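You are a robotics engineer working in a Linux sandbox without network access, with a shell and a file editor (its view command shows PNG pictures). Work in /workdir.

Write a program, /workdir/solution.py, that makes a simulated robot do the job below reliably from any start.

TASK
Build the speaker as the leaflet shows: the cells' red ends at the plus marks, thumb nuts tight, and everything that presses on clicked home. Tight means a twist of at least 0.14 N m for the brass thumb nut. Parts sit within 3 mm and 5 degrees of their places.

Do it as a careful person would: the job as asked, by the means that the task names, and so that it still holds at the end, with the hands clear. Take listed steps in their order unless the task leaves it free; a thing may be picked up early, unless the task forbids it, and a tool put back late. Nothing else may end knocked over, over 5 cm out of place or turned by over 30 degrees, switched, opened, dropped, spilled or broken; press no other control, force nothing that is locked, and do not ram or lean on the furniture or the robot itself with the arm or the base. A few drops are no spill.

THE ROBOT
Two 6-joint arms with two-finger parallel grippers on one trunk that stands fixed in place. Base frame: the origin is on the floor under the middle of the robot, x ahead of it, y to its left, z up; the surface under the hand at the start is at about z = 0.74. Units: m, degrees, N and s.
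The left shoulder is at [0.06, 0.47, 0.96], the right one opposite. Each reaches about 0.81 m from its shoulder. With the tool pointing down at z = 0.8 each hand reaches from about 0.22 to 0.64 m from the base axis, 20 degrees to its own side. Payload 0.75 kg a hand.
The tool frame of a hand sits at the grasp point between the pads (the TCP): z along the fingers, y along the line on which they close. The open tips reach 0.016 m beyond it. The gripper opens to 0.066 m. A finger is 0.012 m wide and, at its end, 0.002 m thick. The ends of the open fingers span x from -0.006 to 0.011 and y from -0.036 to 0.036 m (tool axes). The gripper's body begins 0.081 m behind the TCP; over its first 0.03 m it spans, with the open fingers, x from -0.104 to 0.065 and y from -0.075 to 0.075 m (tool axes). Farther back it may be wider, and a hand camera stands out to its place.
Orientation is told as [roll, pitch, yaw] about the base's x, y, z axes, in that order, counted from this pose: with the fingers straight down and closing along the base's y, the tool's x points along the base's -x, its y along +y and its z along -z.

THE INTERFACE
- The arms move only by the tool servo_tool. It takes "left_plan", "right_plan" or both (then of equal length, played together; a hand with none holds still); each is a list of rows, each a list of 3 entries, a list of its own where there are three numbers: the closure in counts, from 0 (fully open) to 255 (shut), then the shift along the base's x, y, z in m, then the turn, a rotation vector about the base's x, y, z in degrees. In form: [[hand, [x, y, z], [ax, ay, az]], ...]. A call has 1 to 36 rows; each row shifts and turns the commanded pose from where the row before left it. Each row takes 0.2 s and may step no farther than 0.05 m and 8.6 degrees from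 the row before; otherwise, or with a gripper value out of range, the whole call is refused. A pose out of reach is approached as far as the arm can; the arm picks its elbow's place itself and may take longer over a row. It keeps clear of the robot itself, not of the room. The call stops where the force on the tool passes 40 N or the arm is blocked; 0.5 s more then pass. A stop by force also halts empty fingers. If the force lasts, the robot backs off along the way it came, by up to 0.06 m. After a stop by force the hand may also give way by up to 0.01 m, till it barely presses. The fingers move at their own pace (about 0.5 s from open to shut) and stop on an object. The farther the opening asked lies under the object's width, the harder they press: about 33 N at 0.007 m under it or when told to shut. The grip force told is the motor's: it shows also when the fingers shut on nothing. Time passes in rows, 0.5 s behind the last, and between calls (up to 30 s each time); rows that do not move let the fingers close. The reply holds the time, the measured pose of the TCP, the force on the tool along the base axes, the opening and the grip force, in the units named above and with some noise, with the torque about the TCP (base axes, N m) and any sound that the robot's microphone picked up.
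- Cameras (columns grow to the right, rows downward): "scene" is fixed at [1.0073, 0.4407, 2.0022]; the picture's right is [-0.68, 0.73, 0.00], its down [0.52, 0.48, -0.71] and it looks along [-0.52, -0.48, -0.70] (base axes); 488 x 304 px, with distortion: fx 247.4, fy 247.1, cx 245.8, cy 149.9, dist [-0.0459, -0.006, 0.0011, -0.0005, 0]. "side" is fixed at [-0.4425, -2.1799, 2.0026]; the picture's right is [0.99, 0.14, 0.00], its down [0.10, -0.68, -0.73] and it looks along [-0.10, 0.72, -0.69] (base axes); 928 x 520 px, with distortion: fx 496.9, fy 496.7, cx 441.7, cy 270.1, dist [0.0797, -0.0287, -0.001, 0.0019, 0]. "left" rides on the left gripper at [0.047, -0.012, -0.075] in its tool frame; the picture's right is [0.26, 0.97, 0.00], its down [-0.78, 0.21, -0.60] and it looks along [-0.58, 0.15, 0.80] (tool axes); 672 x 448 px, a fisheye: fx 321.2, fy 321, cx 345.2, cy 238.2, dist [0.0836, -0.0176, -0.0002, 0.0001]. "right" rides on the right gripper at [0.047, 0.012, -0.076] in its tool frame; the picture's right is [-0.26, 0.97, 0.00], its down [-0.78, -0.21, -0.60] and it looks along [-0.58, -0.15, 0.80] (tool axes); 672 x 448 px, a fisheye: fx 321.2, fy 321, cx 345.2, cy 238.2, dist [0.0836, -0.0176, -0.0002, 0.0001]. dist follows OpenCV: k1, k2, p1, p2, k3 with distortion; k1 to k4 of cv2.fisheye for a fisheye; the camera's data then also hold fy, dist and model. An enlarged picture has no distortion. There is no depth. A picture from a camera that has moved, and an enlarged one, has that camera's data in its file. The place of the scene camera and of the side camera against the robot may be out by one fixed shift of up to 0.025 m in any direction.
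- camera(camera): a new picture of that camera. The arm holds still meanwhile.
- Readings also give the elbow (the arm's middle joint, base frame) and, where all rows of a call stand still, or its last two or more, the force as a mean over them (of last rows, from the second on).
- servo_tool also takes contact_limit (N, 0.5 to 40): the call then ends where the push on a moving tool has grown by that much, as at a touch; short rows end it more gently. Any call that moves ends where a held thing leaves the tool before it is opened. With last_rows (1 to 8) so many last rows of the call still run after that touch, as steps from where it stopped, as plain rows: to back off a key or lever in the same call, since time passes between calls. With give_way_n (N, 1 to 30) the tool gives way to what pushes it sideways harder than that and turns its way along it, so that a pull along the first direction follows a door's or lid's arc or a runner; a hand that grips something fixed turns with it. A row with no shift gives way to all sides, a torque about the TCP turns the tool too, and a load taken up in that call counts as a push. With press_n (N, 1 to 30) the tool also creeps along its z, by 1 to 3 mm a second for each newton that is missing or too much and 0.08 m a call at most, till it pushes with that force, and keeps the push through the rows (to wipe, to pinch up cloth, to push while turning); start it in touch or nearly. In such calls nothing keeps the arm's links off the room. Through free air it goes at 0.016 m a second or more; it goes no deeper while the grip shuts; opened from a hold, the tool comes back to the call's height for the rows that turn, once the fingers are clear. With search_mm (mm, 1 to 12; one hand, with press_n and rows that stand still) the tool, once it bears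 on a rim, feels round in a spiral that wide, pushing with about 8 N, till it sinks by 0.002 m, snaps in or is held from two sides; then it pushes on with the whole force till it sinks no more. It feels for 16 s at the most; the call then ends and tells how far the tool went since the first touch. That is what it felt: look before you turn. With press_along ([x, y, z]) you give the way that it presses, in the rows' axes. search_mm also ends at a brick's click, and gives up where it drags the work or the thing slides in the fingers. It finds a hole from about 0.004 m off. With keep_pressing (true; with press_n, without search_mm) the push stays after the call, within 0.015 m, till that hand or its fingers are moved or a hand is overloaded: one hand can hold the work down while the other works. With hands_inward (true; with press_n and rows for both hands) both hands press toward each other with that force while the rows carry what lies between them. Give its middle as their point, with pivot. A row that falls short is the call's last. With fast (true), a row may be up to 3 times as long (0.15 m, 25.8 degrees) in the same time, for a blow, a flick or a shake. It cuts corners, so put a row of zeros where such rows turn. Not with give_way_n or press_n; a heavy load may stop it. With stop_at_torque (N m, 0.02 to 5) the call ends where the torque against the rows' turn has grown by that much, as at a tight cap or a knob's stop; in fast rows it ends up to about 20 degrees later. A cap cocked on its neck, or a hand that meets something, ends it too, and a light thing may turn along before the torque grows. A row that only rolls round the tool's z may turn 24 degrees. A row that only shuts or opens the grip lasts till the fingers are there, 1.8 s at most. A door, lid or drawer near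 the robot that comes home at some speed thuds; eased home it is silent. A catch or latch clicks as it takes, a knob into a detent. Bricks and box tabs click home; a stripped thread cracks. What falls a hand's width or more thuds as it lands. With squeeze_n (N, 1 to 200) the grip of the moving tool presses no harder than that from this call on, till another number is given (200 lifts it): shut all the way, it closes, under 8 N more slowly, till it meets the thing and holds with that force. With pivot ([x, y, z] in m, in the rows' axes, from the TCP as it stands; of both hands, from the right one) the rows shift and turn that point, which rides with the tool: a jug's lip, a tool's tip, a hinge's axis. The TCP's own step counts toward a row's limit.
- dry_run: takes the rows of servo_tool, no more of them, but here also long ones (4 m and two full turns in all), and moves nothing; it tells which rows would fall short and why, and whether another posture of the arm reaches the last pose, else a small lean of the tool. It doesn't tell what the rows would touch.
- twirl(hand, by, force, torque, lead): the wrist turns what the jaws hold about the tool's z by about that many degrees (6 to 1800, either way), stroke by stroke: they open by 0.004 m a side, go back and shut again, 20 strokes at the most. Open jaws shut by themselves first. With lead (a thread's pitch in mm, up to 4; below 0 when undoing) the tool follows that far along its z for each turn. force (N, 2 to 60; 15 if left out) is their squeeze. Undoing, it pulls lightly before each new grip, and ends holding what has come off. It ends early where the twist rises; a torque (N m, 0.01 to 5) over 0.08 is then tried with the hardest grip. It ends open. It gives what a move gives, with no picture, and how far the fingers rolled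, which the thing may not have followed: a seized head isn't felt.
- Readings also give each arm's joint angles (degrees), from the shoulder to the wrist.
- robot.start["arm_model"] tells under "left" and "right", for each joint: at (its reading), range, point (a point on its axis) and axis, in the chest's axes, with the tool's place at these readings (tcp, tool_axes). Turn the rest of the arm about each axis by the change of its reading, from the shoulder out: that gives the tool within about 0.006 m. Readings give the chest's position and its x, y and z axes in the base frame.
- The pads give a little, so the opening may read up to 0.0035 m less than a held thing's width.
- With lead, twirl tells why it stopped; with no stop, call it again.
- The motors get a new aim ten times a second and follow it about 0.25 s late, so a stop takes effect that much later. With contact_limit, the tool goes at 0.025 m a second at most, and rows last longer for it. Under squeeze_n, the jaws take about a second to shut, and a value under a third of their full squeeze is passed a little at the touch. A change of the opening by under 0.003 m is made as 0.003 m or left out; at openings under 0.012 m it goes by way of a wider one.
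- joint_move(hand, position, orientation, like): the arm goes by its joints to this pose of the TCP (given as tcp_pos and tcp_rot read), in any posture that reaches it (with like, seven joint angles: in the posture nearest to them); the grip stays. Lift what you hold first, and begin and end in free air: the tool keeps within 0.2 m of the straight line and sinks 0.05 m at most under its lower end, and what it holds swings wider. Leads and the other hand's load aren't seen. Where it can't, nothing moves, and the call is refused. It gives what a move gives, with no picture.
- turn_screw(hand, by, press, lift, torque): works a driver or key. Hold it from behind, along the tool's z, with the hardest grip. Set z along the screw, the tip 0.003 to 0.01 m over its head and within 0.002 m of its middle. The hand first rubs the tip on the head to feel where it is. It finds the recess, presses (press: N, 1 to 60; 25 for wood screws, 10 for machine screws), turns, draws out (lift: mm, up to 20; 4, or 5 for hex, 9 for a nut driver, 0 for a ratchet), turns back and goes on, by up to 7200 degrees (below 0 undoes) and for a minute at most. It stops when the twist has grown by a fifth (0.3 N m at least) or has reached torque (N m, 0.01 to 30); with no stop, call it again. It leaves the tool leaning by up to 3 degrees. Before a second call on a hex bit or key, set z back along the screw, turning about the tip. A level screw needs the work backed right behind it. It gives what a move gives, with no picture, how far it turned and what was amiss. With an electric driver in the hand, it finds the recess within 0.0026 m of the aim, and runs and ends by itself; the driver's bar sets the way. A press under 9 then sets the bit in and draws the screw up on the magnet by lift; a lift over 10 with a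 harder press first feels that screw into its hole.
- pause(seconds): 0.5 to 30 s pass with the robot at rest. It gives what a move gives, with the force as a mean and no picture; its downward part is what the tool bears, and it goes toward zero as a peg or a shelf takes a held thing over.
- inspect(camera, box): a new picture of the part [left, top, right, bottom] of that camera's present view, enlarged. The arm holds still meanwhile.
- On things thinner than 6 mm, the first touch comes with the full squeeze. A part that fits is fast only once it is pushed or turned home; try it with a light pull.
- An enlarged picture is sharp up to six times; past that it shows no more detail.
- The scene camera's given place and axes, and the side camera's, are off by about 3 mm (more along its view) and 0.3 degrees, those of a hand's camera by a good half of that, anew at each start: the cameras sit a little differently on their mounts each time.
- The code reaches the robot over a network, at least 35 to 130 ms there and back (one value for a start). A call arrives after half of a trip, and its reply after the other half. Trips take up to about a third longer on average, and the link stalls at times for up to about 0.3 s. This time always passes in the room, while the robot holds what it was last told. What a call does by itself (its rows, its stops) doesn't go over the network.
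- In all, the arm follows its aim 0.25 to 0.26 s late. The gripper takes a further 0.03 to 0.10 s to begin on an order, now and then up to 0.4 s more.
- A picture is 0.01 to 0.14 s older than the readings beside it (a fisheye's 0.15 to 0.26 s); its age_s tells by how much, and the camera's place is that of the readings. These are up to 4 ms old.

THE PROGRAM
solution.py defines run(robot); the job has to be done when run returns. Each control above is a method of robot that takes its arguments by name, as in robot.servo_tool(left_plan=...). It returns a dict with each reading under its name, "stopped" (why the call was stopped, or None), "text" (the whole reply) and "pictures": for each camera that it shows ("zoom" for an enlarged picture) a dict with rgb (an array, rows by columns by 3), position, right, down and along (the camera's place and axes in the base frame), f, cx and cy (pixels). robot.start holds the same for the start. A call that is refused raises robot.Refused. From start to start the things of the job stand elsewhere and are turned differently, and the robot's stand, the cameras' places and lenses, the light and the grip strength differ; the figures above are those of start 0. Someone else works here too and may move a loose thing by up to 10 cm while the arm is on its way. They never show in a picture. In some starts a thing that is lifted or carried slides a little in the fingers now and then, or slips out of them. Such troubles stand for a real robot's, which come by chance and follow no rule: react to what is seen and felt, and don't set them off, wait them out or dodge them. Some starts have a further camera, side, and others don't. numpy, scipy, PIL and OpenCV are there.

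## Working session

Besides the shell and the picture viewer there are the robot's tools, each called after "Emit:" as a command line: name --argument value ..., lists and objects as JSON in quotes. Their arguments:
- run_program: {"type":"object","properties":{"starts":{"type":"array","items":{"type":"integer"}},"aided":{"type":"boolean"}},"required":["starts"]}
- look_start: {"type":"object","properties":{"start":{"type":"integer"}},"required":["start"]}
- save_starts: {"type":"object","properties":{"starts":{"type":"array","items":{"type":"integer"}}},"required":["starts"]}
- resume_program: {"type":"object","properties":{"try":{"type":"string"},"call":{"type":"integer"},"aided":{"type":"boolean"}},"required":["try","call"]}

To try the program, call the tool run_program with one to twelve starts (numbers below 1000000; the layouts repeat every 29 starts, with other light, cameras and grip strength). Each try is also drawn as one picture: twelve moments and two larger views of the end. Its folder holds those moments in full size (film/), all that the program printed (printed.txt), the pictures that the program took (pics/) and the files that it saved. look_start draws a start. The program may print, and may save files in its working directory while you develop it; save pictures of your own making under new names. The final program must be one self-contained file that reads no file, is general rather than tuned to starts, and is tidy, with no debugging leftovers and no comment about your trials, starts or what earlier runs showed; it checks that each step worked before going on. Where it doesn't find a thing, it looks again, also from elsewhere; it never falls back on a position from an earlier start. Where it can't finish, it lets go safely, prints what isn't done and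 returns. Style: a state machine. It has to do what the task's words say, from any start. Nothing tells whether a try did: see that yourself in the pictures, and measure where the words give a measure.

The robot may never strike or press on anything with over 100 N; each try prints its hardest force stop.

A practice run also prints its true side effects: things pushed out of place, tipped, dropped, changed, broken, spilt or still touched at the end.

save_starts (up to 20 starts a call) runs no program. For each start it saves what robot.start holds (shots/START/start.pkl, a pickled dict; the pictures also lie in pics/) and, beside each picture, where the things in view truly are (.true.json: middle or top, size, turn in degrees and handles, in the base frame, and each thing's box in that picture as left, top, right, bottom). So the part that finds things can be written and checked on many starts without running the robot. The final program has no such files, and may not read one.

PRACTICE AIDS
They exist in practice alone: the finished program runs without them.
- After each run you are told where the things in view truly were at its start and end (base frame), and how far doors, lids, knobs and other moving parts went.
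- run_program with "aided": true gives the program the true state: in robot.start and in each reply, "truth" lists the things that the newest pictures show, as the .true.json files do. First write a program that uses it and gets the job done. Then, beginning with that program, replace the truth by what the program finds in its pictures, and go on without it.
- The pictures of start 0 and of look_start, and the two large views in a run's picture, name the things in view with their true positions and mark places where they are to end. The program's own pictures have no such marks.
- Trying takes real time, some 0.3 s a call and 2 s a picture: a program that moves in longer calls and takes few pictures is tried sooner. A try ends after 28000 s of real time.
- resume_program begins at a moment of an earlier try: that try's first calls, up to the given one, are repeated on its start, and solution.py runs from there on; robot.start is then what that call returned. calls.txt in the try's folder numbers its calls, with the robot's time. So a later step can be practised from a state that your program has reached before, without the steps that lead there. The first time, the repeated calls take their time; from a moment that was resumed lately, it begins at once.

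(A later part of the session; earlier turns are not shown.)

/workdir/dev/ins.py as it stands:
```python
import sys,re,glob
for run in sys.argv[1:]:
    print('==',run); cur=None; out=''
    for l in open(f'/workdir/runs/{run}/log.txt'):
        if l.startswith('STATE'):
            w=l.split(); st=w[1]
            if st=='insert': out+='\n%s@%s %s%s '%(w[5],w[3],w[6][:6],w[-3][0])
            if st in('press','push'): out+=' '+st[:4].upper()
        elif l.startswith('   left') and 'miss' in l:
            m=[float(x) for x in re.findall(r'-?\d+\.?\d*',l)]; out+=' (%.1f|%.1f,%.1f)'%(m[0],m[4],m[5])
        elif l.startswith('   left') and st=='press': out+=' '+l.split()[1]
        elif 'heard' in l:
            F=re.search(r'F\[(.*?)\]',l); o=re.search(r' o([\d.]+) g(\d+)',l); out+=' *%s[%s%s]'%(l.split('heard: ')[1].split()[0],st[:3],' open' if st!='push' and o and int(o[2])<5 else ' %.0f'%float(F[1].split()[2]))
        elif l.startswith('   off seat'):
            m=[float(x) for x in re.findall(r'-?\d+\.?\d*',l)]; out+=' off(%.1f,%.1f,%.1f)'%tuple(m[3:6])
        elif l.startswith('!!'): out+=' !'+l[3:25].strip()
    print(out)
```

Emit:
run_program --starts '[32,29,34,37,40,42,44,46,47,49,50,52]' --aided true

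```text
start 32: the program ran to its end; ended at 1813 s after 1295 calls; force stops 0; side effects: none; picture: runs/032_start32/film.png
truly, at the start (base frame, m): speaker shell middle [0.445, 0.05, 0.77], turned 173.0 degrees; amplifier board middle [0.43, 0.394, 0.766], turned -81.0 degrees; speaker front panel middle [0.56, 0.309, 0.76], turned -92.0 degrees; speaker driver middle [0.586, -0.271, 0.763], turned -94.0 degrees; speaker driver middle [0.578, -0.391, 0.763], turned -94.0 degrees; lithium cell middle [0.479, 0.244, 0.753], turned -92.0 degrees; lithium cell middle [0.431, 0.246, 0.753], turned -92.0 degrees; brass thumb nut middle [0.376, 0.403, 0.75], turned 88.0 degrees; brass thumb nut middle [0.373, 0.345, 0.75], turned 88.0 degrees; brass thumb nut middle [0.371, 0.287, 0.75], turned 88.0 degrees; brass thumb nut middle [0.369, 0.229, 0.75], turned 88.0 degrees; round grille middle [0.501, -0.266, 0.752], turned 86.0 degrees; tweeter middle [0.405, -0.157, 0.75], turned -7.0 degrees; round grille middle [0.493, -0.385, 0.752], turned 86.0 degrees; tweeter middle [0.425, -0.391, 0.755], turned 86.0 degrees; volume knob middle [0.43, -0.321, 0.753], turned 86.0 degrees
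truly, at the end (base frame, m): speaker shell middle [0.312, 0.014, 0.77], turned -94.0 degrees; amplifier board middle [0.313, 0.014, 0.784], turned -94.0 degrees; speaker front panel middle [0.312, 0.014, 0.788], turned -94.0 degrees; speaker driver middle [0.317, 0.082, 0.781], turned -48.0 degrees; speaker driver middle [0.307, -0.054, 0.781], turned -47.0 degrees; lithium cell middle [0.295, 0.015, 0.759], turned -94.0 degrees; lithium cell middle [0.33, 0.012, 0.76], turned -95.0 degrees; brass thumb nut middle [0.344, -0.106, 0.796], turned -4.0 degrees; brass thumb nut middle [0.362, 0.127, 0.796], turned 44.0 degrees; brass thumb nut middle [0.281, 0.134, 0.796], turned 30.0 degrees; brass thumb nut middle [0.263, -0.1, 0.796], turned -32.0 degrees; round grille middle [0.317, 0.081, 0.798], turned 132.0 degrees; tweeter middle [0.303, -0.1, 0.794], turned -28.0 degrees; round grille middle [0.307, -0.054, 0.798], turned 133.0 degrees; tweeter middle [0.32, 0.127, 0.794], turned 92.0 degrees; volume knob middle [0.329, 0.013, 0.8], turned 122.0 degrees
insert: the grille does not go in
pick: the fingers did not shut on the part
The speaker is built.
calls 1295 pics 180 sim 1813 real 2822

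start 29: the program ran to its end; ended at 1651 s after 1127 calls; force stops 0; side effects: none; picture: runs/032_start29/film.png
truly, at the start (base frame, m): speaker shell middle [0.507, -0.133, 0.77], turned 150.0 degrees; amplifier board middle [0.421, 0.341, 0.765], turned 20.0 degrees; speaker front panel middle [0.623, 0.181, 0.76], turned -98.0 degrees; speaker driver middle [0.641, -0.358, 0.763], turned -92.0 degrees; speaker driver middle [0.637, -0.478, 0.763], turned -92.0 degrees; lithium cell middle [0.537, 0.124, 0.753], turned -98.0 degrees; lithium cell middle [0.489, 0.131, 0.753], turned -98.0 degrees; brass thumb nut middle [0.449, 0.293, 0.75], turned 82.0 degrees; brass thumb nut middle [0.441, 0.235, 0.75], turned 82.0 degrees; brass thumb nut middle [0.433, 0.178, 0.75], turned 82.0 degrees; brass thumb nut middle [0.425, 0.12, 0.75], turned 82.0 degrees; round grille middle [0.556, -0.355, 0.752], turned 88.0 degrees; tweeter middle [0.468, -0.361, 0.755], turned 117.0 degrees; round grille middle [0.552, -0.475, 0.752], turned 88.0 degrees; tweeter middle [0.485, -0.483, 0.755], turned 88.0 degrees; volume knob middle [0.487, -0.413, 0.753], turned 88.0 degrees
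truly, at the end (base frame, m): speaker shell middle [0.369, -0.06, 0.77], turned -100.0 degrees; amplifier board middle [0.369, -0.061, 0.784], turned -100.0 degrees; speaker front panel middle [0.37, -0.061, 0.788], turned -100.0 degrees; speaker driver middle [0.358, -0.128, 0.781], turned -51.0 degrees; speaker driver middle [0.382, 0.007, 0.781], turned -41.0 degrees; lithium cell middle [0.352, -0.057, 0.759], turned -100.0 degrees; lithium cell middle [0.387, -0.063, 0.759], turned -100.0 degrees; brass thumb nut middle [0.309, -0.168, 0.796], turned 10.0 degrees; brass thumb nut middle [0.434, 0.168, 0.75], turned 79.0 degrees; brass thumb nut middle [0.349, 0.062, 0.796], turned 48.0 degrees; brass thumb nut middle [0.43, 0.048, 0.796], turned 55.0 degrees; round grille middle [0.358, -0.128, 0.798], turned 130.0 degrees; tweeter middle [0.351, -0.173, 0.794], turned 170.0 degrees; round grille middle [0.381, 0.006, 0.798], turned 139.0 degrees; tweeter middle [0.389, 0.052, 0.794], turned 130.0 degrees; volume knob middle [0.385, -0.063, 0.8], turned 130.0 degrees
pick: the right arm falls short of a pose
pick: the right arm falls short of a pose
pick: the right arm falls short of a pose
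pick: the right arm falls short of a pose
pick: the right arm falls short of a pose
pick: the right arm falls short of a pose
SKIPPED thumb nut
The speaker is built.
calls 1127 pics 175 sim 1651 real 2455

start 34: the program ran to its end; ended at 425 s after 270 calls; force stops 3, the hardest at 41 N; side effects: none; picture: runs/032_start34/film.png
truly, at the start (base frame, m): speaker shell middle [0.453, -0.132, 0.77], turned 11.0 degrees; amplifier board middle [0.362, 0.136, 0.77], turned 125.0 degrees; speaker front panel middle [0.568, 0.158, 0.76], turned -92.0 degrees; speaker driver middle [0.589, -0.357, 0.763], turned -85.0 degrees; speaker driver middle [0.599, -0.476, 0.763], turned -85.0 degrees; lithium cell middle [0.488, 0.093, 0.753], turned -92.0 degrees; lithium cell middle [0.44, 0.094, 0.753], turned -92.0 degrees; brass thumb nut middle [0.384, 0.251, 0.75], turned 88.0 degrees; brass thumb nut middle [0.382, 0.193, 0.75], turned 88.0 degrees; brass thumb nut middle [0.378, 0.077, 0.75], turned 88.0 degrees; round grille middle [0.504, -0.364, 0.752], turned 95.0 degrees; tweeter middle [0.377, -0.341, 0.755], turned 155.0 degrees; round grille middle [0.514, -0.483, 0.752], turned 95.0 degrees; tweeter middle [0.448, -0.499, 0.755], turned 95.0 degrees; volume knob middle [0.442, -0.429, 0.753], turned 95.0 degrees; green button cap middle [0.394, -0.488, 0.751], turned 95.0 degrees
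truly, at the end (base frame, m): speaker shell middle [0.334, -0.119, 0.77], turned -87.0 degrees; amplifier board middle [0.362, 0.136, 0.77], turned 125.0 degrees; speaker front panel middle [0.568, 0.158, 0.76], turned -92.0 degrees; speaker driver middle [0.589, -0.357, 0.763], turned -85.0 degrees; speaker driver middle [0.599, -0.476, 0.763], turned -85.0 degrees; lithium cell middle [0.351, -0.118, 0.759], turned 93.0 degrees; lithium cell middle [0.44, 0.094, 0.753], turned -92.0 degrees; brass thumb nut middle [0.383, 0.251, 0.75], turned 88.0 degrees; brass thumb nut middle [0.381, 0.193, 0.75], turned 88.0 degrees; brass thumb nut middle [0.377, 0.078, 0.75], turned 88.0 degrees; round grille middle [0.504, -0.364, 0.752], turned 95.0 degrees; tweeter middle [0.377, -0.341, 0.755], turned 155.0 degrees; round grille middle [0.514, -0.483, 0.752], turned 95.0 degrees; tweeter middle [0.448, -0.499, 0.755], turned 95.0 degrees; volume knob middle [0.442, -0.429, 0.753], turned 95.0 degrees; green button cap middle [0.394, -0.488, 0.751], turned 95.0 degrees
Not done: cell, cell, amplifier board, front panel, thumb nut, thumb nut, thumb nut, thumb nut, driver, driver, grille, grille, tweeter, tweeter, volume knob, green cap, white cap, orange cap
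calls 270 pics 50 sim 424 real 574

start 37: the program ran to its end; ended at 817 s after 550 calls; force stops 15, the hardest at 40 N; side effects: none; picture: runs/032_start37/film.png
truly, at the start (base frame, m): speaker shell middle [0.474, 0.01, 0.77], turned 2.0 degrees; amplifier board middle [0.376, 0.382, 0.768], turned -15.0 degrees; speaker front panel middle [0.607, 0.341, 0.76], turned -81.0 degrees; speaker driver middle [0.646, -0.206, 0.763], turned -89.0 degrees; speaker driver middle [0.648, -0.326, 0.763], turned -89.0 degrees; lithium cell middle [0.54, 0.262, 0.753], turned -81.0 degrees; lithium cell middle [0.493, 0.255, 0.753], turned -81.0 degrees; brass thumb nut middle [0.417, 0.341, 0.75], turned 97.0 degrees; brass thumb nut middle [0.425, 0.285, 0.75], turned 99.0 degrees; brass thumb nut middle [0.434, 0.227, 0.75], turned 99.0 degrees; round grille middle [0.561, -0.208, 0.752], turned 91.0 degrees; tweeter middle [0.411, -0.147, 0.755], turned 151.0 degrees; round grille middle [0.563, -0.328, 0.752], turned 91.0 degrees; tweeter middle [0.496, -0.339, 0.755], turned 91.0 degrees; volume knob middle [0.495, -0.269, 0.753], turned 91.0 degrees; green button cap middle [0.443, -0.325, 0.751], turned 91.0 degrees
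truly, at the end (base frame, m): speaker shell middle [0.359, -0.121, 0.77], turned -114.0 degrees; amplifier board middle [0.359, -0.122, 0.784], turned -114.0 degrees; speaker front panel middle [0.358, -0.122, 0.788], turned -114.0 degrees; speaker driver middle [0.632, -0.267, 0.763], turned -68.0 degrees; speaker driver middle [0.677, -0.378, 0.763], turned -68.0 degrees; lithium cell middle [0.343, -0.114, 0.76], turned -115.0 degrees; lithium cell middle [0.375, -0.129, 0.76], turned -114.0 degrees; brass thumb nut middle [0.417, 0.341, 0.75], turned 97.0 degrees; brass thumb nut middle [0.444, -0.031, 0.796], turned -18.0 degrees; brass thumb nut middle [0.369, 0.002, 0.797], turned 30.0 degrees; round grille middle [0.553, -0.298, 0.752], turned 112.0 degrees; tweeter middle [0.393, -0.297, 0.755], turned 176.0 degrees; round grille middle [0.598, -0.41, 0.752], turned 112.0 degrees; tweeter middle [0.539, -0.443, 0.755], turned 112.0 degrees; volume knob middle [0.513, -0.378, 0.753], turned 112.0 degrees; green button cap middle [0.483, -0.448, 0.751], turned 112.0 degrees
topped: stopped in row 3 (right hand): the force on the tool passed its limit at 40 N (the readings are from after the stop); the commanded pose is now the measured one
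recover: the right arm was stopped: stopped in row 4 (right hand): the force on the tool passed its limit at 40 N (the readings are from after the stop); the commanded pose is now the measured one
recover: the right arm was stopped: stopped in row 3 (right hand): the force on the tool passed its limit at 40 N (the readings are from after the stop); the commanded pose is now the measured one
recover: the right arm was stopped: stopped in row 3 (right hand): the force on the tool passed its limit at 40 N (the readings are from after the stop); the commanded pose is now the measured one
recover: the right arm was stopped: stopped in row 4 (right hand): the force on the tool passed its limit at 40 N (the readings are from after the stop); the commanded pose is now the measured one
recover: the right arm was stopped: stopped in row 3 (right hand): the force on the tool passed its limit at 40 N (the readings are from after the stop); the commanded pose is now the measured one
recover: the right arm was stopped: stopped in row 4 (right hand): the force on the tool passed its limit at 40 N (the readings are from after the stop); the commanded pose is now the measured one
recover: the right arm was stopped: stopped in row 4 (right hand): the force on the tool passed its limit at 40 N (the readings are from after the stop); the commanded pose is now the measured one
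recover: the right arm was stopped: stopped in row 4 (right hand): the force on the tool passed its limit at 40 N (the readings are from after the stop); the commanded pose is now the measured one
recover: the right arm was stopped: stopped in row 5 (right hand): the force on the tool passed its limit at 40 N (the readings are from after the stop); the commanded pose is now the measured one
recover: the right arm was stopped: stopped in row 4 (right hand): the force on the tool passed its limit at 40 N (the readings are from after the stop); the commanded pose is now the measured one
recover: the right arm was stopped: stopped in row 4 (right hand): the force on the tool passed its limit at 40 N (the readings are from after the stop); the commanded pose is now the measured one
Not done: thumb nut, thumb nut, driver, driver, grille, grille, tweeter, tweeter, volume knob, green cap, white cap, orange cap
calls 550 pics 87 sim 817 real 1295

start 40: the program ran to its end; ended at 1692 s after 1246 calls; force stops 0; side effects: none; picture: runs/032_start40/film.png
truly, at the start (base frame, m): speaker shell middle [0.519, -0.107, 0.77], turned -33.0 degrees; amplifier board middle [0.39, 0.354, 0.762], turned -124.0 degrees; speaker front panel middle [0.57, 0.201, 0.76], turned -89.0 degrees; speaker driver middle [0.57, -0.355, 0.763], turned -90.0 degrees; speaker driver middle [0.57, -0.475, 0.763], turned -90.0 degrees; lithium cell middle [0.493, 0.132, 0.753], turned -89.0 degrees; lithium cell middle [0.445, 0.131, 0.753], turned -89.0 degrees; brass thumb nut middle [0.381, 0.285, 0.75], turned 91.0 degrees; brass thumb nut middle [0.382, 0.227, 0.75], turned 91.0 degrees; brass thumb nut middle [0.383, 0.169, 0.75], turned 91.0 degrees; brass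 thumb nut middle [0.384, 0.111, 0.75], turned 91.0 degrees; round grille middle [0.485, -0.355, 0.752], turned 90.0 degrees; tweeter middle [0.34, -0.323, 0.755], turned 134.0 degrees; round grille middle [0.485, -0.475, 0.752], turned 90.0 degrees; tweeter middle [0.418, -0.485, 0.755], turned 90.0 degrees; volume knob middle [0.418, -0.415, 0.753], turned 90.0 degrees
truly, at the end (base frame, m): speaker shell middle [0.319, -0.07, 0.77], turned -93.0 degrees; amplifier board middle [0.319, -0.071, 0.784], turned -92.0 degrees; speaker front panel middle [0.32, -0.069, 0.788], turned -93.0 degrees; speaker driver middle [0.317, -0.138, 0.781], turned -43.0 degrees; speaker driver middle [0.323, -0.002, 0.781], turned -35.0 degrees; lithium cell middle [0.302, -0.069, 0.759], turned -93.0 degrees; lithium cell middle [0.337, -0.071, 0.759], turned -94.0 degrees; brass thumb nut middle [0.284, 0.049, 0.796], turned 44.0 degrees; brass thumb nut middle [0.273, -0.185, 0.796], turned 113.0 degrees; brass thumb nut middle [0.355, -0.189, 0.796], turned 21.0 degrees; brass thumb nut middle [0.366, 0.045, 0.796], turned 79.0 degrees; round grille middle [0.316, -0.137, 0.798], turned 136.0 degrees; tweeter middle [0.314, -0.183, 0.794], turned 161.0 degrees; round grille middle [0.323, -0.002, 0.798], turned 147.0 degrees; tweeter middle [0.325, 0.044, 0.794], turned 157.0 degrees; volume knob middle [0.335, -0.071, 0.8], turned 137.0 degrees
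The speaker is built.
calls 1246 pics 167 sim 1692 real 2608

start 42: the program ran to its end; ended at 374 s after 263 calls; force stops 6, the hardest at 42 N; side effects: none; picture: runs/032_start42/film.png
truly, at the start (base frame, m): speaker shell middle [0.54, -0.096, 0.77], turned 120.0 degrees; amplifier board middle [0.478, 0.287, 0.767], turned 103.0 degrees; speaker front panel middle [0.599, 0.206, 0.76], turned -98.0 degrees; speaker driver middle [0.611, -0.363, 0.763], turned -89.0 degrees; speaker driver middle [0.614, -0.483, 0.763], turned -89.0 degrees; lithium cell middle [0.513, 0.149, 0.753], turned -98.0 degrees; lithium cell middle [0.465, 0.156, 0.753], turned -98.0 degrees; brass thumb nut middle [0.425, 0.318, 0.75], turned 82.0 degrees; brass thumb nut middle [0.417, 0.26, 0.75], turned 82.0 degrees; brass thumb nut middle [0.409, 0.203, 0.75], turned 82.0 degrees; brass thumb nut middle [0.402, 0.145, 0.75], turned 82.0 degrees; round grille middle [0.526, -0.365, 0.752], turned 91.0 degrees; tweeter middle [0.466, -0.324, 0.755], turned 72.0 degrees; round grille middle [0.529, -0.485, 0.752], turned 91.0 degrees; tweeter middle [0.462, -0.496, 0.755], turned 91.0 degrees; volume knob middle [0.46, -0.426, 0.753], turned 91.0 degrees
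truly, at the end (base frame, m): speaker shell middle [0.384, -0.049, 0.77], turned -92.0 degrees; amplifier board middle [0.478, 0.287, 0.767], turned 103.0 degrees; speaker front panel middle [0.599, 0.206, 0.76], turned -98.0 degrees; speaker driver middle [0.611, -0.363, 0.763], turned -89.0 degrees; speaker driver middle [0.614, -0.483, 0.763], turned -89.0 degrees; lithium cell middle [0.401, -0.05, 0.759], turned 88.0 degrees; lithium cell middle [0.465, 0.156, 0.753], turned -98.0 degrees; brass thumb nut middle [0.425, 0.318, 0.75], turned 82.0 degrees; brass thumb nut middle [0.417, 0.26, 0.75], turned 82.0 degrees; brass thumb nut middle [0.409, 0.203, 0.75], turned 82.0 degrees; brass thumb nut middle [0.401, 0.145, 0.75], turned 82.0 degrees; round grille middle [0.526, -0.365, 0.752], turned 91.0 degrees; tweeter middle [0.466, -0.324, 0.755], turned 72.0 degrees; round grille middle [0.529, -0.485, 0.752], turned 91.0 degrees; tweeter middle [0.462, -0.496, 0.755], turned 91.0 degrees; volume knob middle [0.46, -0.426, 0.753], turned 91.0 degrees
Not done: cell, cell, amplifier board, front panel, thumb nut, thumb nut, thumb nut, thumb nut, driver, driver, grille, grille, tweeter, tweeter, volume knob, green cap, white cap, orange cap
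calls 263 pics 47 sim 374 real 500

start 44: the program ran to its end; ended at 1213 s after 744 calls; force stops 12, the hardest at 40 N; side effects: none; picture: runs/032_start44/film.png
truly, at the start (base frame, m): speaker shell middle [0.459, -0.013, 0.77], turned 166.0 degrees; amplifier board middle [0.3, 0.355, 0.768], turned 98.0 degrees; speaker front panel middle [0.512, 0.295, 0.76], turned -95.0 degrees; speaker driver middle [0.553, -0.229, 0.763], turned -91.0 degrees; speaker driver middle [0.55, -0.349, 0.763], turned -91.0 degrees; lithium cell middle [0.428, 0.234, 0.753], turned -95.0 degrees; lithium cell middle [0.381, 0.238, 0.753], turned -95.0 degrees; brass thumb nut middle [0.333, 0.398, 0.75], turned 85.0 degrees; brass thumb nut middle [0.322, 0.283, 0.75], turned 85.0 degrees; brass thumb nut middle [0.317, 0.225, 0.75], turned 85.0 degrees; round grille middle [0.468, -0.226, 0.752], turned 89.0 degrees; tweeter middle [0.319, -0.188, 0.755], turned 18.0 degrees; round grille middle [0.465, -0.346, 0.752], turned 89.0 degrees; tweeter middle [0.397, -0.355, 0.755], turned 89.0 degrees; volume knob middle [0.399, -0.285, 0.753], turned 89.0 degrees; green button cap middle [0.345, -0.338, 0.751], turned 89.0 degrees
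truly, at the end (base frame, m): speaker shell middle [0.304, 0.0, 0.77], turned -94.0 degrees; amplifier board middle [0.304, -0.001, 0.784], turned -94.0 degrees; speaker front panel middle [0.305, 0.0, 0.788], turned -94.0 degrees; speaker driver middle [0.574, -0.294, 0.763], turned -75.0 degrees; speaker driver middle [0.604, -0.41, 0.763], turned -75.0 degrees; lithium cell middle [0.286, 0.001, 0.76], turned -95.0 degrees; lithium cell middle [0.321, -0.001, 0.76], turned -95.0 degrees; brass thumb nut middle [0.254, -0.113, 0.796], turned 48.0 degrees; brass thumb nut middle [0.354, 0.113, 0.796], turned 63.0 degrees; brass thumb nut middle [0.272, 0.12, 0.796], turned 51.0 degrees; round grille middle [0.492, -0.315, 0.752], turned 105.0 degrees; tweeter middle [0.337, -0.318, 0.755], turned 35.0 degrees; round grille middle [0.522, -0.431, 0.752], turned 105.0 degrees; tweeter middle [0.459, -0.458, 0.755], turned 105.0 degrees; volume knob middle [0.442, -0.39, 0.753], turned 105.0 degrees; green button cap middle [0.404, -0.456, 0.751], turned 105.0 degrees
pose
recover: the left arm was stopped: stopped in row 5 (left hand): the force on the tool passed its limit at 40 N (the readings are from after the stop); the commanded pose is now the measured one
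recover: the left arm was stopped: stopped in row 4 (left hand): the force on the tool passed its limit at 40 N (the readings are from after the stop); the commanded pose is now the measured one
recover: the left arm was stopped: stopped in row 4 (left hand): the force on the tool passed its limit at 40 N (the readings are from after the stop); the commanded pose is now the measured one
recover: the left arm was stopped: stopped in row 5 (left hand): the force on the tool passed its limit at 40 N (the readings are from after the stop); the commanded pose is now the measured one
recover: the left arm was stopped: stopped in row 3 (left hand): the force on the tool passed its limit at 40 N (the readings are from after the stop); the commanded pose is now the measured one
recover: the left arm was stopped: stopped in row 4 (left hand): the force on the tool passed its limit at 40 N (the readings are from after the stop); the commanded pose is now the measured one
recover: the left arm was stopped: stopped in row 4 (left hand): the force on the tool passed its limit at 40 N (the readings are from after the stop); the commanded pose is now the measured one
recover: the left arm was stopped: stopped in row 4 (left hand): the force on the tool passed its limit at 40 N (the readings are from after the stop); the commanded pose is now the measured one
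recover: the left arm was stopped: stopped in row 4 (left hand): the force on the tool passed its limit at 40 N (the readings are from after the stop); the commanded pose is now the measured one
recover: the left arm was stopped: stopped in row 4 (left hand): the force on the tool passed its limit at 40 N (the readings are from after the stop); the commanded pose is now the measured one
recover: the left arm was stopped: stopped in row 3 (left hand): the force on the tool passed its limit at 40 N (the readings are from after the stop); the commanded pose is now the measured one
recover: the left arm was stopped: stopped in row 3 (left hand): the force on the tool passed its limit at 40 N (the readings are from after the stop); the commanded pose is now the measured one
Not done: thumb nut, driver, driver, grille, grille, tweeter, tweeter, volume knob, green cap, white cap, orange cap
calls 744 pics 116 sim 1213 real 1943

start 46: the program ran to its end; ended at 447 s after 282 calls; force stops 0; side effects: none; picture: runs/032_start46/film.png
truly, at the start (base frame, m): speaker shell middle [0.422, -0.053, 0.77], turned -109.0 degrees; amplifier board middle [0.337, 0.294, 0.767], turned -125.0 degrees; speaker front panel middle [0.568, 0.271, 0.76], turned -83.0 degrees; speaker driver middle [0.594, -0.33, 0.763], turned -92.0 degrees; speaker driver middle [0.59, -0.449, 0.763], turned -92.0 degrees; lithium cell middle [0.498, 0.194, 0.753], turned -83.0 degrees; lithium cell middle [0.451, 0.189, 0.753], turned -83.0 degrees; brass thumb nut middle [0.371, 0.336, 0.75], turned 97.0 degrees; brass thumb nut middle [0.378, 0.278, 0.75], turned 97.0 degrees; brass thumb nut middle [0.385, 0.22, 0.75], turned 97.0 degrees; brass thumb nut middle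 [0.391, 0.163, 0.75], turned 97.0 degrees; round grille middle [0.509, -0.326, 0.752], turned 88.0 degrees; tweeter middle [0.375, -0.293, 0.755], turned 76.0 degrees; round grille middle [0.505, -0.446, 0.752], turned 88.0 degrees; tweeter middle [0.437, -0.454, 0.755], turned 88.0 degrees; volume knob middle [0.44, -0.384, 0.753], turned 88.0 degrees
truly, at the end (base frame, m): speaker shell middle [0.333, -0.041, 0.77], turned -90.0 degrees; amplifier board middle [0.321, -0.063, 0.786], turned -83.0 degrees; speaker front panel middle [0.568, 0.271, 0.76], turned -83.0 degrees; speaker driver middle [0.594, -0.33, 0.763], turned -92.0 degrees; speaker driver middle [0.59, -0.449, 0.763], turned -92.0 degrees; lithium cell middle [0.316, -0.041, 0.759], turned -91.0 degrees; lithium cell middle [0.351, -0.041, 0.76], turned -91.0 degrees; brass thumb nut middle [0.371, 0.335, 0.75], turned 97.0 degrees; brass thumb nut middle [0.378, 0.278, 0.75], turned 97.0 degrees; brass thumb nut middle [0.384, 0.22, 0.75], turned 97.0 degrees; brass thumb nut middle [0.391, 0.163, 0.75], turned 97.0 degrees; round grille middle [0.509, -0.326, 0.752], turned 88.0 degrees; tweeter middle [0.375, -0.293, 0.755], turned 76.0 degrees; round grille middle [0.505, -0.446, 0.752], turned 88.0 degrees; tweeter middle [0.437, -0.454, 0.755], turned 88.0 degrees; volume knob middle [0.44, -0.384, 0.753], turned 88.0 degrees
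place: the amplifier board has left the fingers
search: the right arm falls short of a pose
search: the right arm falls short of a pose
search: the right arm falls short of a pose
search: the right arm falls short of a pose
search: the right arm falls short of a pose
Not done: amplifier board, front panel, thumb nut, thumb nut, thumb nut, thumb nut, driver, driver, grille, grille, tweeter, tweeter, volume knob, green cap, white cap, orange cap
calls 282 pics 84 sim 447 real 579

start 47: the program ran to its end; ended at 1575 s after 1137 calls; force stops 0; side effects: none; picture: runs/032_start47/film.png
truly, at the start (base frame, m): speaker shell middle [0.576, 0.031, 0.77], turned -58.0 degrees; amplifier board middle [0.468, 0.392, 0.77], turned 36.0 degrees; speaker front panel middle [0.615, 0.368, 0.76], turned -82.0 degrees; speaker driver middle [0.637, -0.203, 0.763], turned -89.0 degrees; speaker driver middle [0.638, -0.323, 0.763], turned -89.0 degrees; lithium cell middle [0.547, 0.29, 0.753], turned -82.0 degrees; lithium cell middle [0.499, 0.284, 0.753], turned -82.0 degrees; brass thumb nut middle [0.417, 0.429, 0.75], turned 98.0 degrees; brass thumb nut middle [0.425, 0.371, 0.75], turned 98.0 degrees; brass thumb nut middle [0.44, 0.257, 0.75], turned 98.0 degrees; round grille middle [0.552, -0.204, 0.752], turned 91.0 degrees; tweeter middle [0.422, -0.151, 0.755], turned 134.0 degrees; round grille middle [0.553, -0.324, 0.752], turned 91.0 degrees; tweeter middle [0.486, -0.335, 0.755], turned 91.0 degrees; volume knob middle [0.486, -0.265, 0.753], turned 91.0 degrees; green button cap middle [0.433, -0.32, 0.751], turned 91.0 degrees
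truly, at the end (base frame, m): speaker shell middle [0.377, 0.03, 0.77], turned -94.0 degrees; amplifier board middle [0.377, 0.03, 0.784], turned -94.0 degrees; speaker front panel middle [0.377, 0.03, 0.788], turned -94.0 degrees; speaker driver middle [0.372, -0.037, 0.781], turned -53.0 degrees; speaker driver middle [0.382, 0.099, 0.781], turned -42.0 degrees; lithium cell middle [0.359, 0.031, 0.759], turned -93.0 degrees; lithium cell middle [0.394, 0.029, 0.759], turned -94.0 degrees; brass thumb nut middle [0.329, -0.084, 0.796], turned 14.0 degrees; brass thumb nut middle [0.41, -0.09, 0.796], turned 19.0 degrees; round grille middle [0.381, 0.098, 0.798], turned 118.0 degrees; tweeter middle [0.384, 0.144, 0.794], turned 141.0 degrees; round grille middle [0.372, -0.038, 0.798], turned 127.0 degrees; tweeter middle [0.369, -0.084, 0.794], turned 137.0 degrees; volume knob middle [0.393, 0.029, 0.8], turned 117.0 degrees; green button cap middle [0.359, 0.055, 0.798], turned 168.0 degrees; white button cap middle [0.357, 0.031, 0.798], turned -26.0 degrees
The speaker is built.
calls 1137 pics 168 sim 1575 real 2480

start 49: the program ran to its end; ended at 1532 s after 1062 calls; force stops 0; side effects: none; picture: runs/032_start49/film.png
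truly, at the start (base frame, m): speaker shell middle [0.425, -0.079, 0.77], turned -54.0 degrees; amplifier board middle [0.3, 0.221, 0.761], turned 90.0 degrees; speaker front panel middle [0.558, 0.224, 0.76], turned -90.0 degrees; speaker driver middle [0.562, -0.321, 0.763], turned -93.0 degrees; speaker driver middle [0.555, -0.441, 0.763], turned -93.0 degrees; lithium cell middle [0.48, 0.156, 0.753], turned -90.0 degrees; lithium cell middle [0.432, 0.155, 0.753], turned -90.0 degrees; brass thumb nut middle [0.369, 0.31, 0.75], turned 90.0 degrees; brass thumb nut middle [0.369, 0.252, 0.75], turned 90.0 degrees; brass thumb nut middle [0.37, 0.194, 0.75], turned 90.0 degrees; brass thumb nut middle [0.37, 0.136, 0.75], turned 90.0 degrees; round grille middle [0.477, -0.316, 0.752], turned 87.0 degrees; tweeter middle [0.414, -0.268, 0.755], turned -70.0 degrees; round grille middle [0.47, -0.436, 0.752], turned 87.0 degrees; tweeter middle [0.403, -0.443, 0.755], turned 87.0 degrees; volume knob middle [0.407, -0.373, 0.753], turned 87.0 degrees
truly, at the end (base frame, m): speaker shell middle [0.323, -0.069, 0.77], turned -90.0 degrees; amplifier board middle [0.322, -0.07, 0.784], turned -90.0 degrees; speaker front panel middle [0.323, -0.069, 0.788], turned -90.0 degrees; speaker driver middle [0.323, 0.0, 0.781], turned -52.0 degrees; speaker driver middle [0.324, -0.137, 0.781], turned -42.0 degrees; lithium cell middle [0.305, -0.07, 0.76], turned -90.0 degrees; lithium cell middle [0.34, -0.069, 0.759], turned -90.0 degrees; brass thumb nut middle [0.364, -0.186, 0.796], turned -26.0 degrees; brass thumb nut middle [0.282, -0.187, 0.796], turned 102.0 degrees; brass thumb nut middle [0.281, 0.047, 0.796], turned 54.0 degrees; brass thumb nut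 middle [0.363, 0.048, 0.796], turned 76.0 degrees; round grille middle [0.323, -0.001, 0.798], turned 127.0 degrees; tweeter middle [0.323, 0.045, 0.794], turned -30.0 degrees; round grille middle [0.324, -0.137, 0.798], turned 128.0 degrees; tweeter middle [0.324, -0.183, 0.794], turned 157.0 degrees; volume knob middle [0.338, -0.07, 0.8], turned 118.0 degrees
The speaker is built.
calls 1062 pics 162 sim 1532 real 2375

start 50: the program ran to its end; ended at 1606 s after 1185 calls; force stops 0; side effects: none; picture: runs/032_start50/film.png
truly, at the start (base frame, m): speaker shell middle [0.427, -0.034, 0.77], turned -147.0 degrees; amplifier board middle [0.396, 0.403, 0.763], turned 64.0 degrees; speaker front panel middle [0.55, 0.259, 0.76], turned -87.0 degrees; speaker driver middle [0.57, -0.255, 0.763], turned -90.0 degrees; speaker driver middle [0.57, -0.375, 0.763], turned -90.0 degrees; lithium cell middle [0.475, 0.188, 0.753], turned -87.0 degrees; lithium cell middle [0.427, 0.185, 0.753], turned -87.0 degrees; brass thumb nut middle [0.358, 0.337, 0.75], turned 93.0 degrees; brass thumb nut middle [0.361, 0.279, 0.75], turned 93.0 degrees; brass thumb nut middle [0.364, 0.222, 0.75], turned 93.0 degrees; brass thumb nut middle [0.366, 0.164, 0.75], turned 93.0 degrees; round grille middle [0.485, -0.255, 0.752], turned 90.0 degrees; tweeter middle [0.409, -0.198, 0.755], turned -21.0 degrees; round grille middle [0.485, -0.375, 0.752], turned 90.0 degrees; tweeter middle [0.418, -0.385, 0.755], turned 90.0 degrees; volume knob middle [0.418, -0.315, 0.753], turned 90.0 degrees
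truly, at the end (base frame, m): speaker shell middle [0.328, -0.036, 0.77], turned -89.0 degrees; amplifier board middle [0.328, -0.037, 0.784], turned -89.0 degrees; speaker front panel middle [0.328, -0.037, 0.788], turned -89.0 degrees; speaker driver middle [0.329, -0.105, 0.781], turned -59.0 degrees; speaker driver middle [0.327, 0.031, 0.781], turned -40.0 degrees; lithium cell middle [0.31, -0.036, 0.76], turned -90.0 degrees; lithium cell middle [0.345, -0.036, 0.759], turned -90.0 degrees; brass thumb nut middle [0.288, -0.153, 0.796], turned 16.0 degrees; brass thumb nut middle [0.367, 0.082, 0.796], turned 50.0 degrees; brass thumb nut middle [0.285, 0.081, 0.796], turned 60.0 degrees; brass thumb nut middle [0.37, -0.152, 0.796], turned 17.0 degrees; round grille middle [0.329, -0.105, 0.798], turned 111.0 degrees; tweeter middle [0.327, 0.077, 0.794], turned 9.0 degrees; round grille middle [0.327, 0.031, 0.798], turned 141.0 degrees; tweeter middle [0.329, -0.151, 0.794], turned 151.0 degrees; volume knob middle [0.344, -0.036, 0.8], turned 130.0 degrees
The speaker is built.
calls 1185 pics 162 sim 1606 real 2496

start 52: the program ran to its end; ended at 1665 s after 1144 calls; force stops 1, the hardest at 40 N; side effects: none; picture: runs/032_start52/film.png
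truly, at the start (base frame, m): speaker shell middle [0.39, -0.044, 0.77], turned 106.0 degrees; amplifier board middle [0.303, 0.335, 0.768], turned -52.0 degrees; speaker front panel middle [0.523, 0.291, 0.76], turned -90.0 degrees; speaker driver middle [0.556, -0.31, 0.763], turned -85.0 degrees; speaker driver middle [0.567, -0.43, 0.763], turned -85.0 degrees; lithium cell middle [0.446, 0.222, 0.753], turned -90.0 degrees; lithium cell middle [0.398, 0.222, 0.753], turned -90.0 degrees; brass thumb nut middle [0.334, 0.376, 0.75], turned 90.0 degrees; brass thumb nut middle [0.335, 0.26, 0.75], turned 90.0 degrees; brass thumb nut middle [0.336, 0.202, 0.75], turned 90.0 degrees; round grille middle [0.471, -0.318, 0.752], turned 95.0 degrees; tweeter middle [0.368, -0.326, 0.755], turned 167.0 degrees; round grille middle [0.482, -0.438, 0.752], turned 95.0 degrees; tweeter middle [0.417, -0.454, 0.755], turned 95.0 degrees; volume knob middle [0.41, -0.384, 0.753], turned 95.0 degrees; green button cap middle [0.363, -0.444, 0.751], turned 95.0 degrees
truly, at the end (base frame, m): speaker shell middle [0.29, 0.026, 0.77], turned -94.0 degrees; amplifier board middle [0.29, 0.025, 0.784], turned -94.0 degrees; speaker front panel middle [0.289, 0.027, 0.788], turned -94.0 degrees; speaker driver middle [0.285, -0.041, 0.781], turned -41.0 degrees; speaker driver middle [0.294, 0.095, 0.781], turned -20.0 degrees; lithium cell middle [0.272, 0.027, 0.759], turned -95.0 degrees; lithium cell middle [0.307, 0.025, 0.76], turned -95.0 degrees; brass thumb nut middle [0.241, -0.088, 0.796], turned 72.0 degrees; brass thumb nut middle [0.256, 0.145, 0.796], turned 59.0 degrees; brass thumb nut middle [0.338, 0.14, 0.796], turned 67.0 degrees; round grille middle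 [0.294, 0.094, 0.798], turned 170.0 degrees; tweeter middle [0.281, -0.087, 0.794], turned -147.0 degrees; round grille middle [0.284, -0.041, 0.798], turned 160.0 degrees; tweeter middle [0.297, 0.14, 0.794], turned -130.0 degrees; volume knob middle [0.306, 0.024, 0.8], turned 150.0 degrees; green button cap middle [0.271, 0.051, 0.798], turned 160.0 degrees
pick: the right arm was stopped: stopped in row 4 (right hand): the force on the tool passed its limit at 40 N (the readings are from after the stop); the commanded pose is now the measured one
SKIPPED thumb nut
insert: the grille does not go in
The speaker is built.
calls 1144 pics 164 sim 1665 real 2578
```

```bash
cd /workdir
cat > dev/flow.sh <<'E'
#!/bin/bash
for s in "$@"; do echo "== $s"; grep -E "^STATE|^!!" /workdir/runs/$s/log.txt | awk '/^!!/{printf " [%s]", substr($0,4,46); next} {if($6!=p){printf "\n %s:%s@%s", $6,$7,$4; p=$6}; printf " %s", $2}' | sed 's/ pick place insert press check choose$/ ok/; s/ pick place insert press check screw check choose$/ ok/' | grep -v "[0-9] ok$" | cut -c1-${W:-520}; done
E
chmod +x dev/flow.sh; dev/flow.sh 032_start{29,34,37,42,44,46,52}; python3 dev/ins.py 032_start{34,42}
```

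```text
== 032_start29

 -1:None@0 prepare survey take_stock shift_shell shift_shell shift_shell shift_shell shift_shell shift_shell shift_shell shift_shell settle_in choose
 1:cell@230 search choose ok
 5:thumb@454 pick search choose ok
 6:thumb@558 pick set_down choose ok
 7:thumb@672 search choose pick [pick: the right arm falls short of a pose] recover choose pick [pick: the right arm falls short of a pose] recover choose pick [pick: the right arm falls short of a pose] recover choose pick [pick: the right arm falls short of a pose] recover choose pick [pick: the right arm falls short of a pose] recover choose pick [pick: the right arm falls short of a pose] recover choose [SKIPPED thumb nut]
 17:orange@1089 pick place insert press check choose [The speaker is built.] [calls 1127 pics 175 sim 1651 real 2455]
== 032_start34

 -1:None@0 prepare survey take_stock shift_shell shift_shell settle_in choose
 0:cell@100 pick set_down choose pick place insert press check push check push check push check push check push check push choose [Not done: cell, cell, amplifier board, front p] [calls 270 pics 50 sim 424 real 574]
== 032_start37

 -1:None@0 prepare survey take_stock shift_shell shift_shell settle_in choose
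 6:thumb@463 search choose pick set_down choose pick place [place: the right arm was stopped: stopped in r] recover [recover: the right arm was stopped: stopped in] recover [recover: the right arm was stopped: stopped in] recover [recover: the right arm was stopped: stopped in] recover [recover: the right arm was stopped: stopped in] recover [recover: the right arm was stopped: stopped in] recover [recover: the right arm was stopped: stopped in] recover [recover: the right arm was stopped: stopped in] recover [reco
== 032_start42

 -1:None@0 prepare survey take_stock shift_shell shift_shell settle_in choose
 0:cell@103 pick place insert press check push check push check push check push check push check push check push choose [Not done: cell, cell, amplifier board, front p] [calls 263 pics 47 sim 374 real 500]
== 032_start44

 -1:None@0 prepare survey take_stock shift_shell shift_shell settle_in choose
 6:thumb@462 pick set_down choose ok
 7:thumb@630 search choose pick search choose pick choose pick [pick: the fingers came down on something] recover choose pick [pick: the fingers did not shut on the part] recover choose pick choose pick set_down [set_down: the left arm falls short of a pose] recover [recover: the left arm was stopped: stopped in ] recover [recover: the left arm was stopped: stopped in ] recover [recover: the left arm was stopped: stopped in ] recover [recover: the left arm was stopped: stopped in ] recover [recover: the left arm wa
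== 032_start46

 -1:None@0 prepare survey take_stock shift_shell shift_shell settle_in choose
 2:amplifier@164 pick place [place: the amplifier board has left the finger] recover check search choose pick search choose search [search: the right arm falls short of a pose] recover choose search [search: the right arm falls short of a pose] recover choose search [search: the right arm falls short of a pose] recover choose search [search: the right arm falls short of a pose] recover choose search [search: the right arm falls short of a pose] recover choose [Not done: amplifier board, front panel, thumb ] [calls 
== 032_start52

 -1:None@0 prepare survey take_stock shift_shell shift_shell settle_in choose
 6:thumb@471 pick set_down choose ok
 7:thumb@612 search choose pick search choose pick search choose pick [pick: the right arm was stopped: stopped in ro] recover choose pick search choose pick search choose pick search choose [SKIPPED thumb nut]
 10:grille@735 pick place insert [insert: the grille does not go in] recover place insert press check choose
 17:orange@1101 pick place insert press check choose [The speaker is built.] [calls 1144 pics 164 sim 1665 real 2578]
== 032_start34

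0@150 cellr  (4.5|-0.4,0.4) PRES 2.0 1.7 0.9 0.7 -0.0 -2.7 off(0.2,-0.2,0.8) PUSH off(-0.1,0.2,1.8) PUSH off(0.4,0.3,1.6) PUSH off(0.1,0.1,1.4) PUSH off(0.0,0.2,1.5) PUSH off(0.2,-0.1,1.8) PUSH !Not done: cell, cell, !calls 270 pics 50 sim
== 032_start42

0@121 celll  (5.0|0.8,0.2) PRES 0.7 0.2 0.2 -1.7 -2.9 -4.1 off(-0.4,0.2,0.8) PUSH off(-0.3,0.1,0.9) PUSH off(-0.2,0.1,1.0) PUSH off(-0.2,0.2,1.2) PUSH off(-0.3,0.2,1.0) PUSH off(-0.2,0.1,1.0) PUSH off(-0.2,0.1,1.0) PUSH !Not done: cell, cell, !calls 263 pics 47 sim
```

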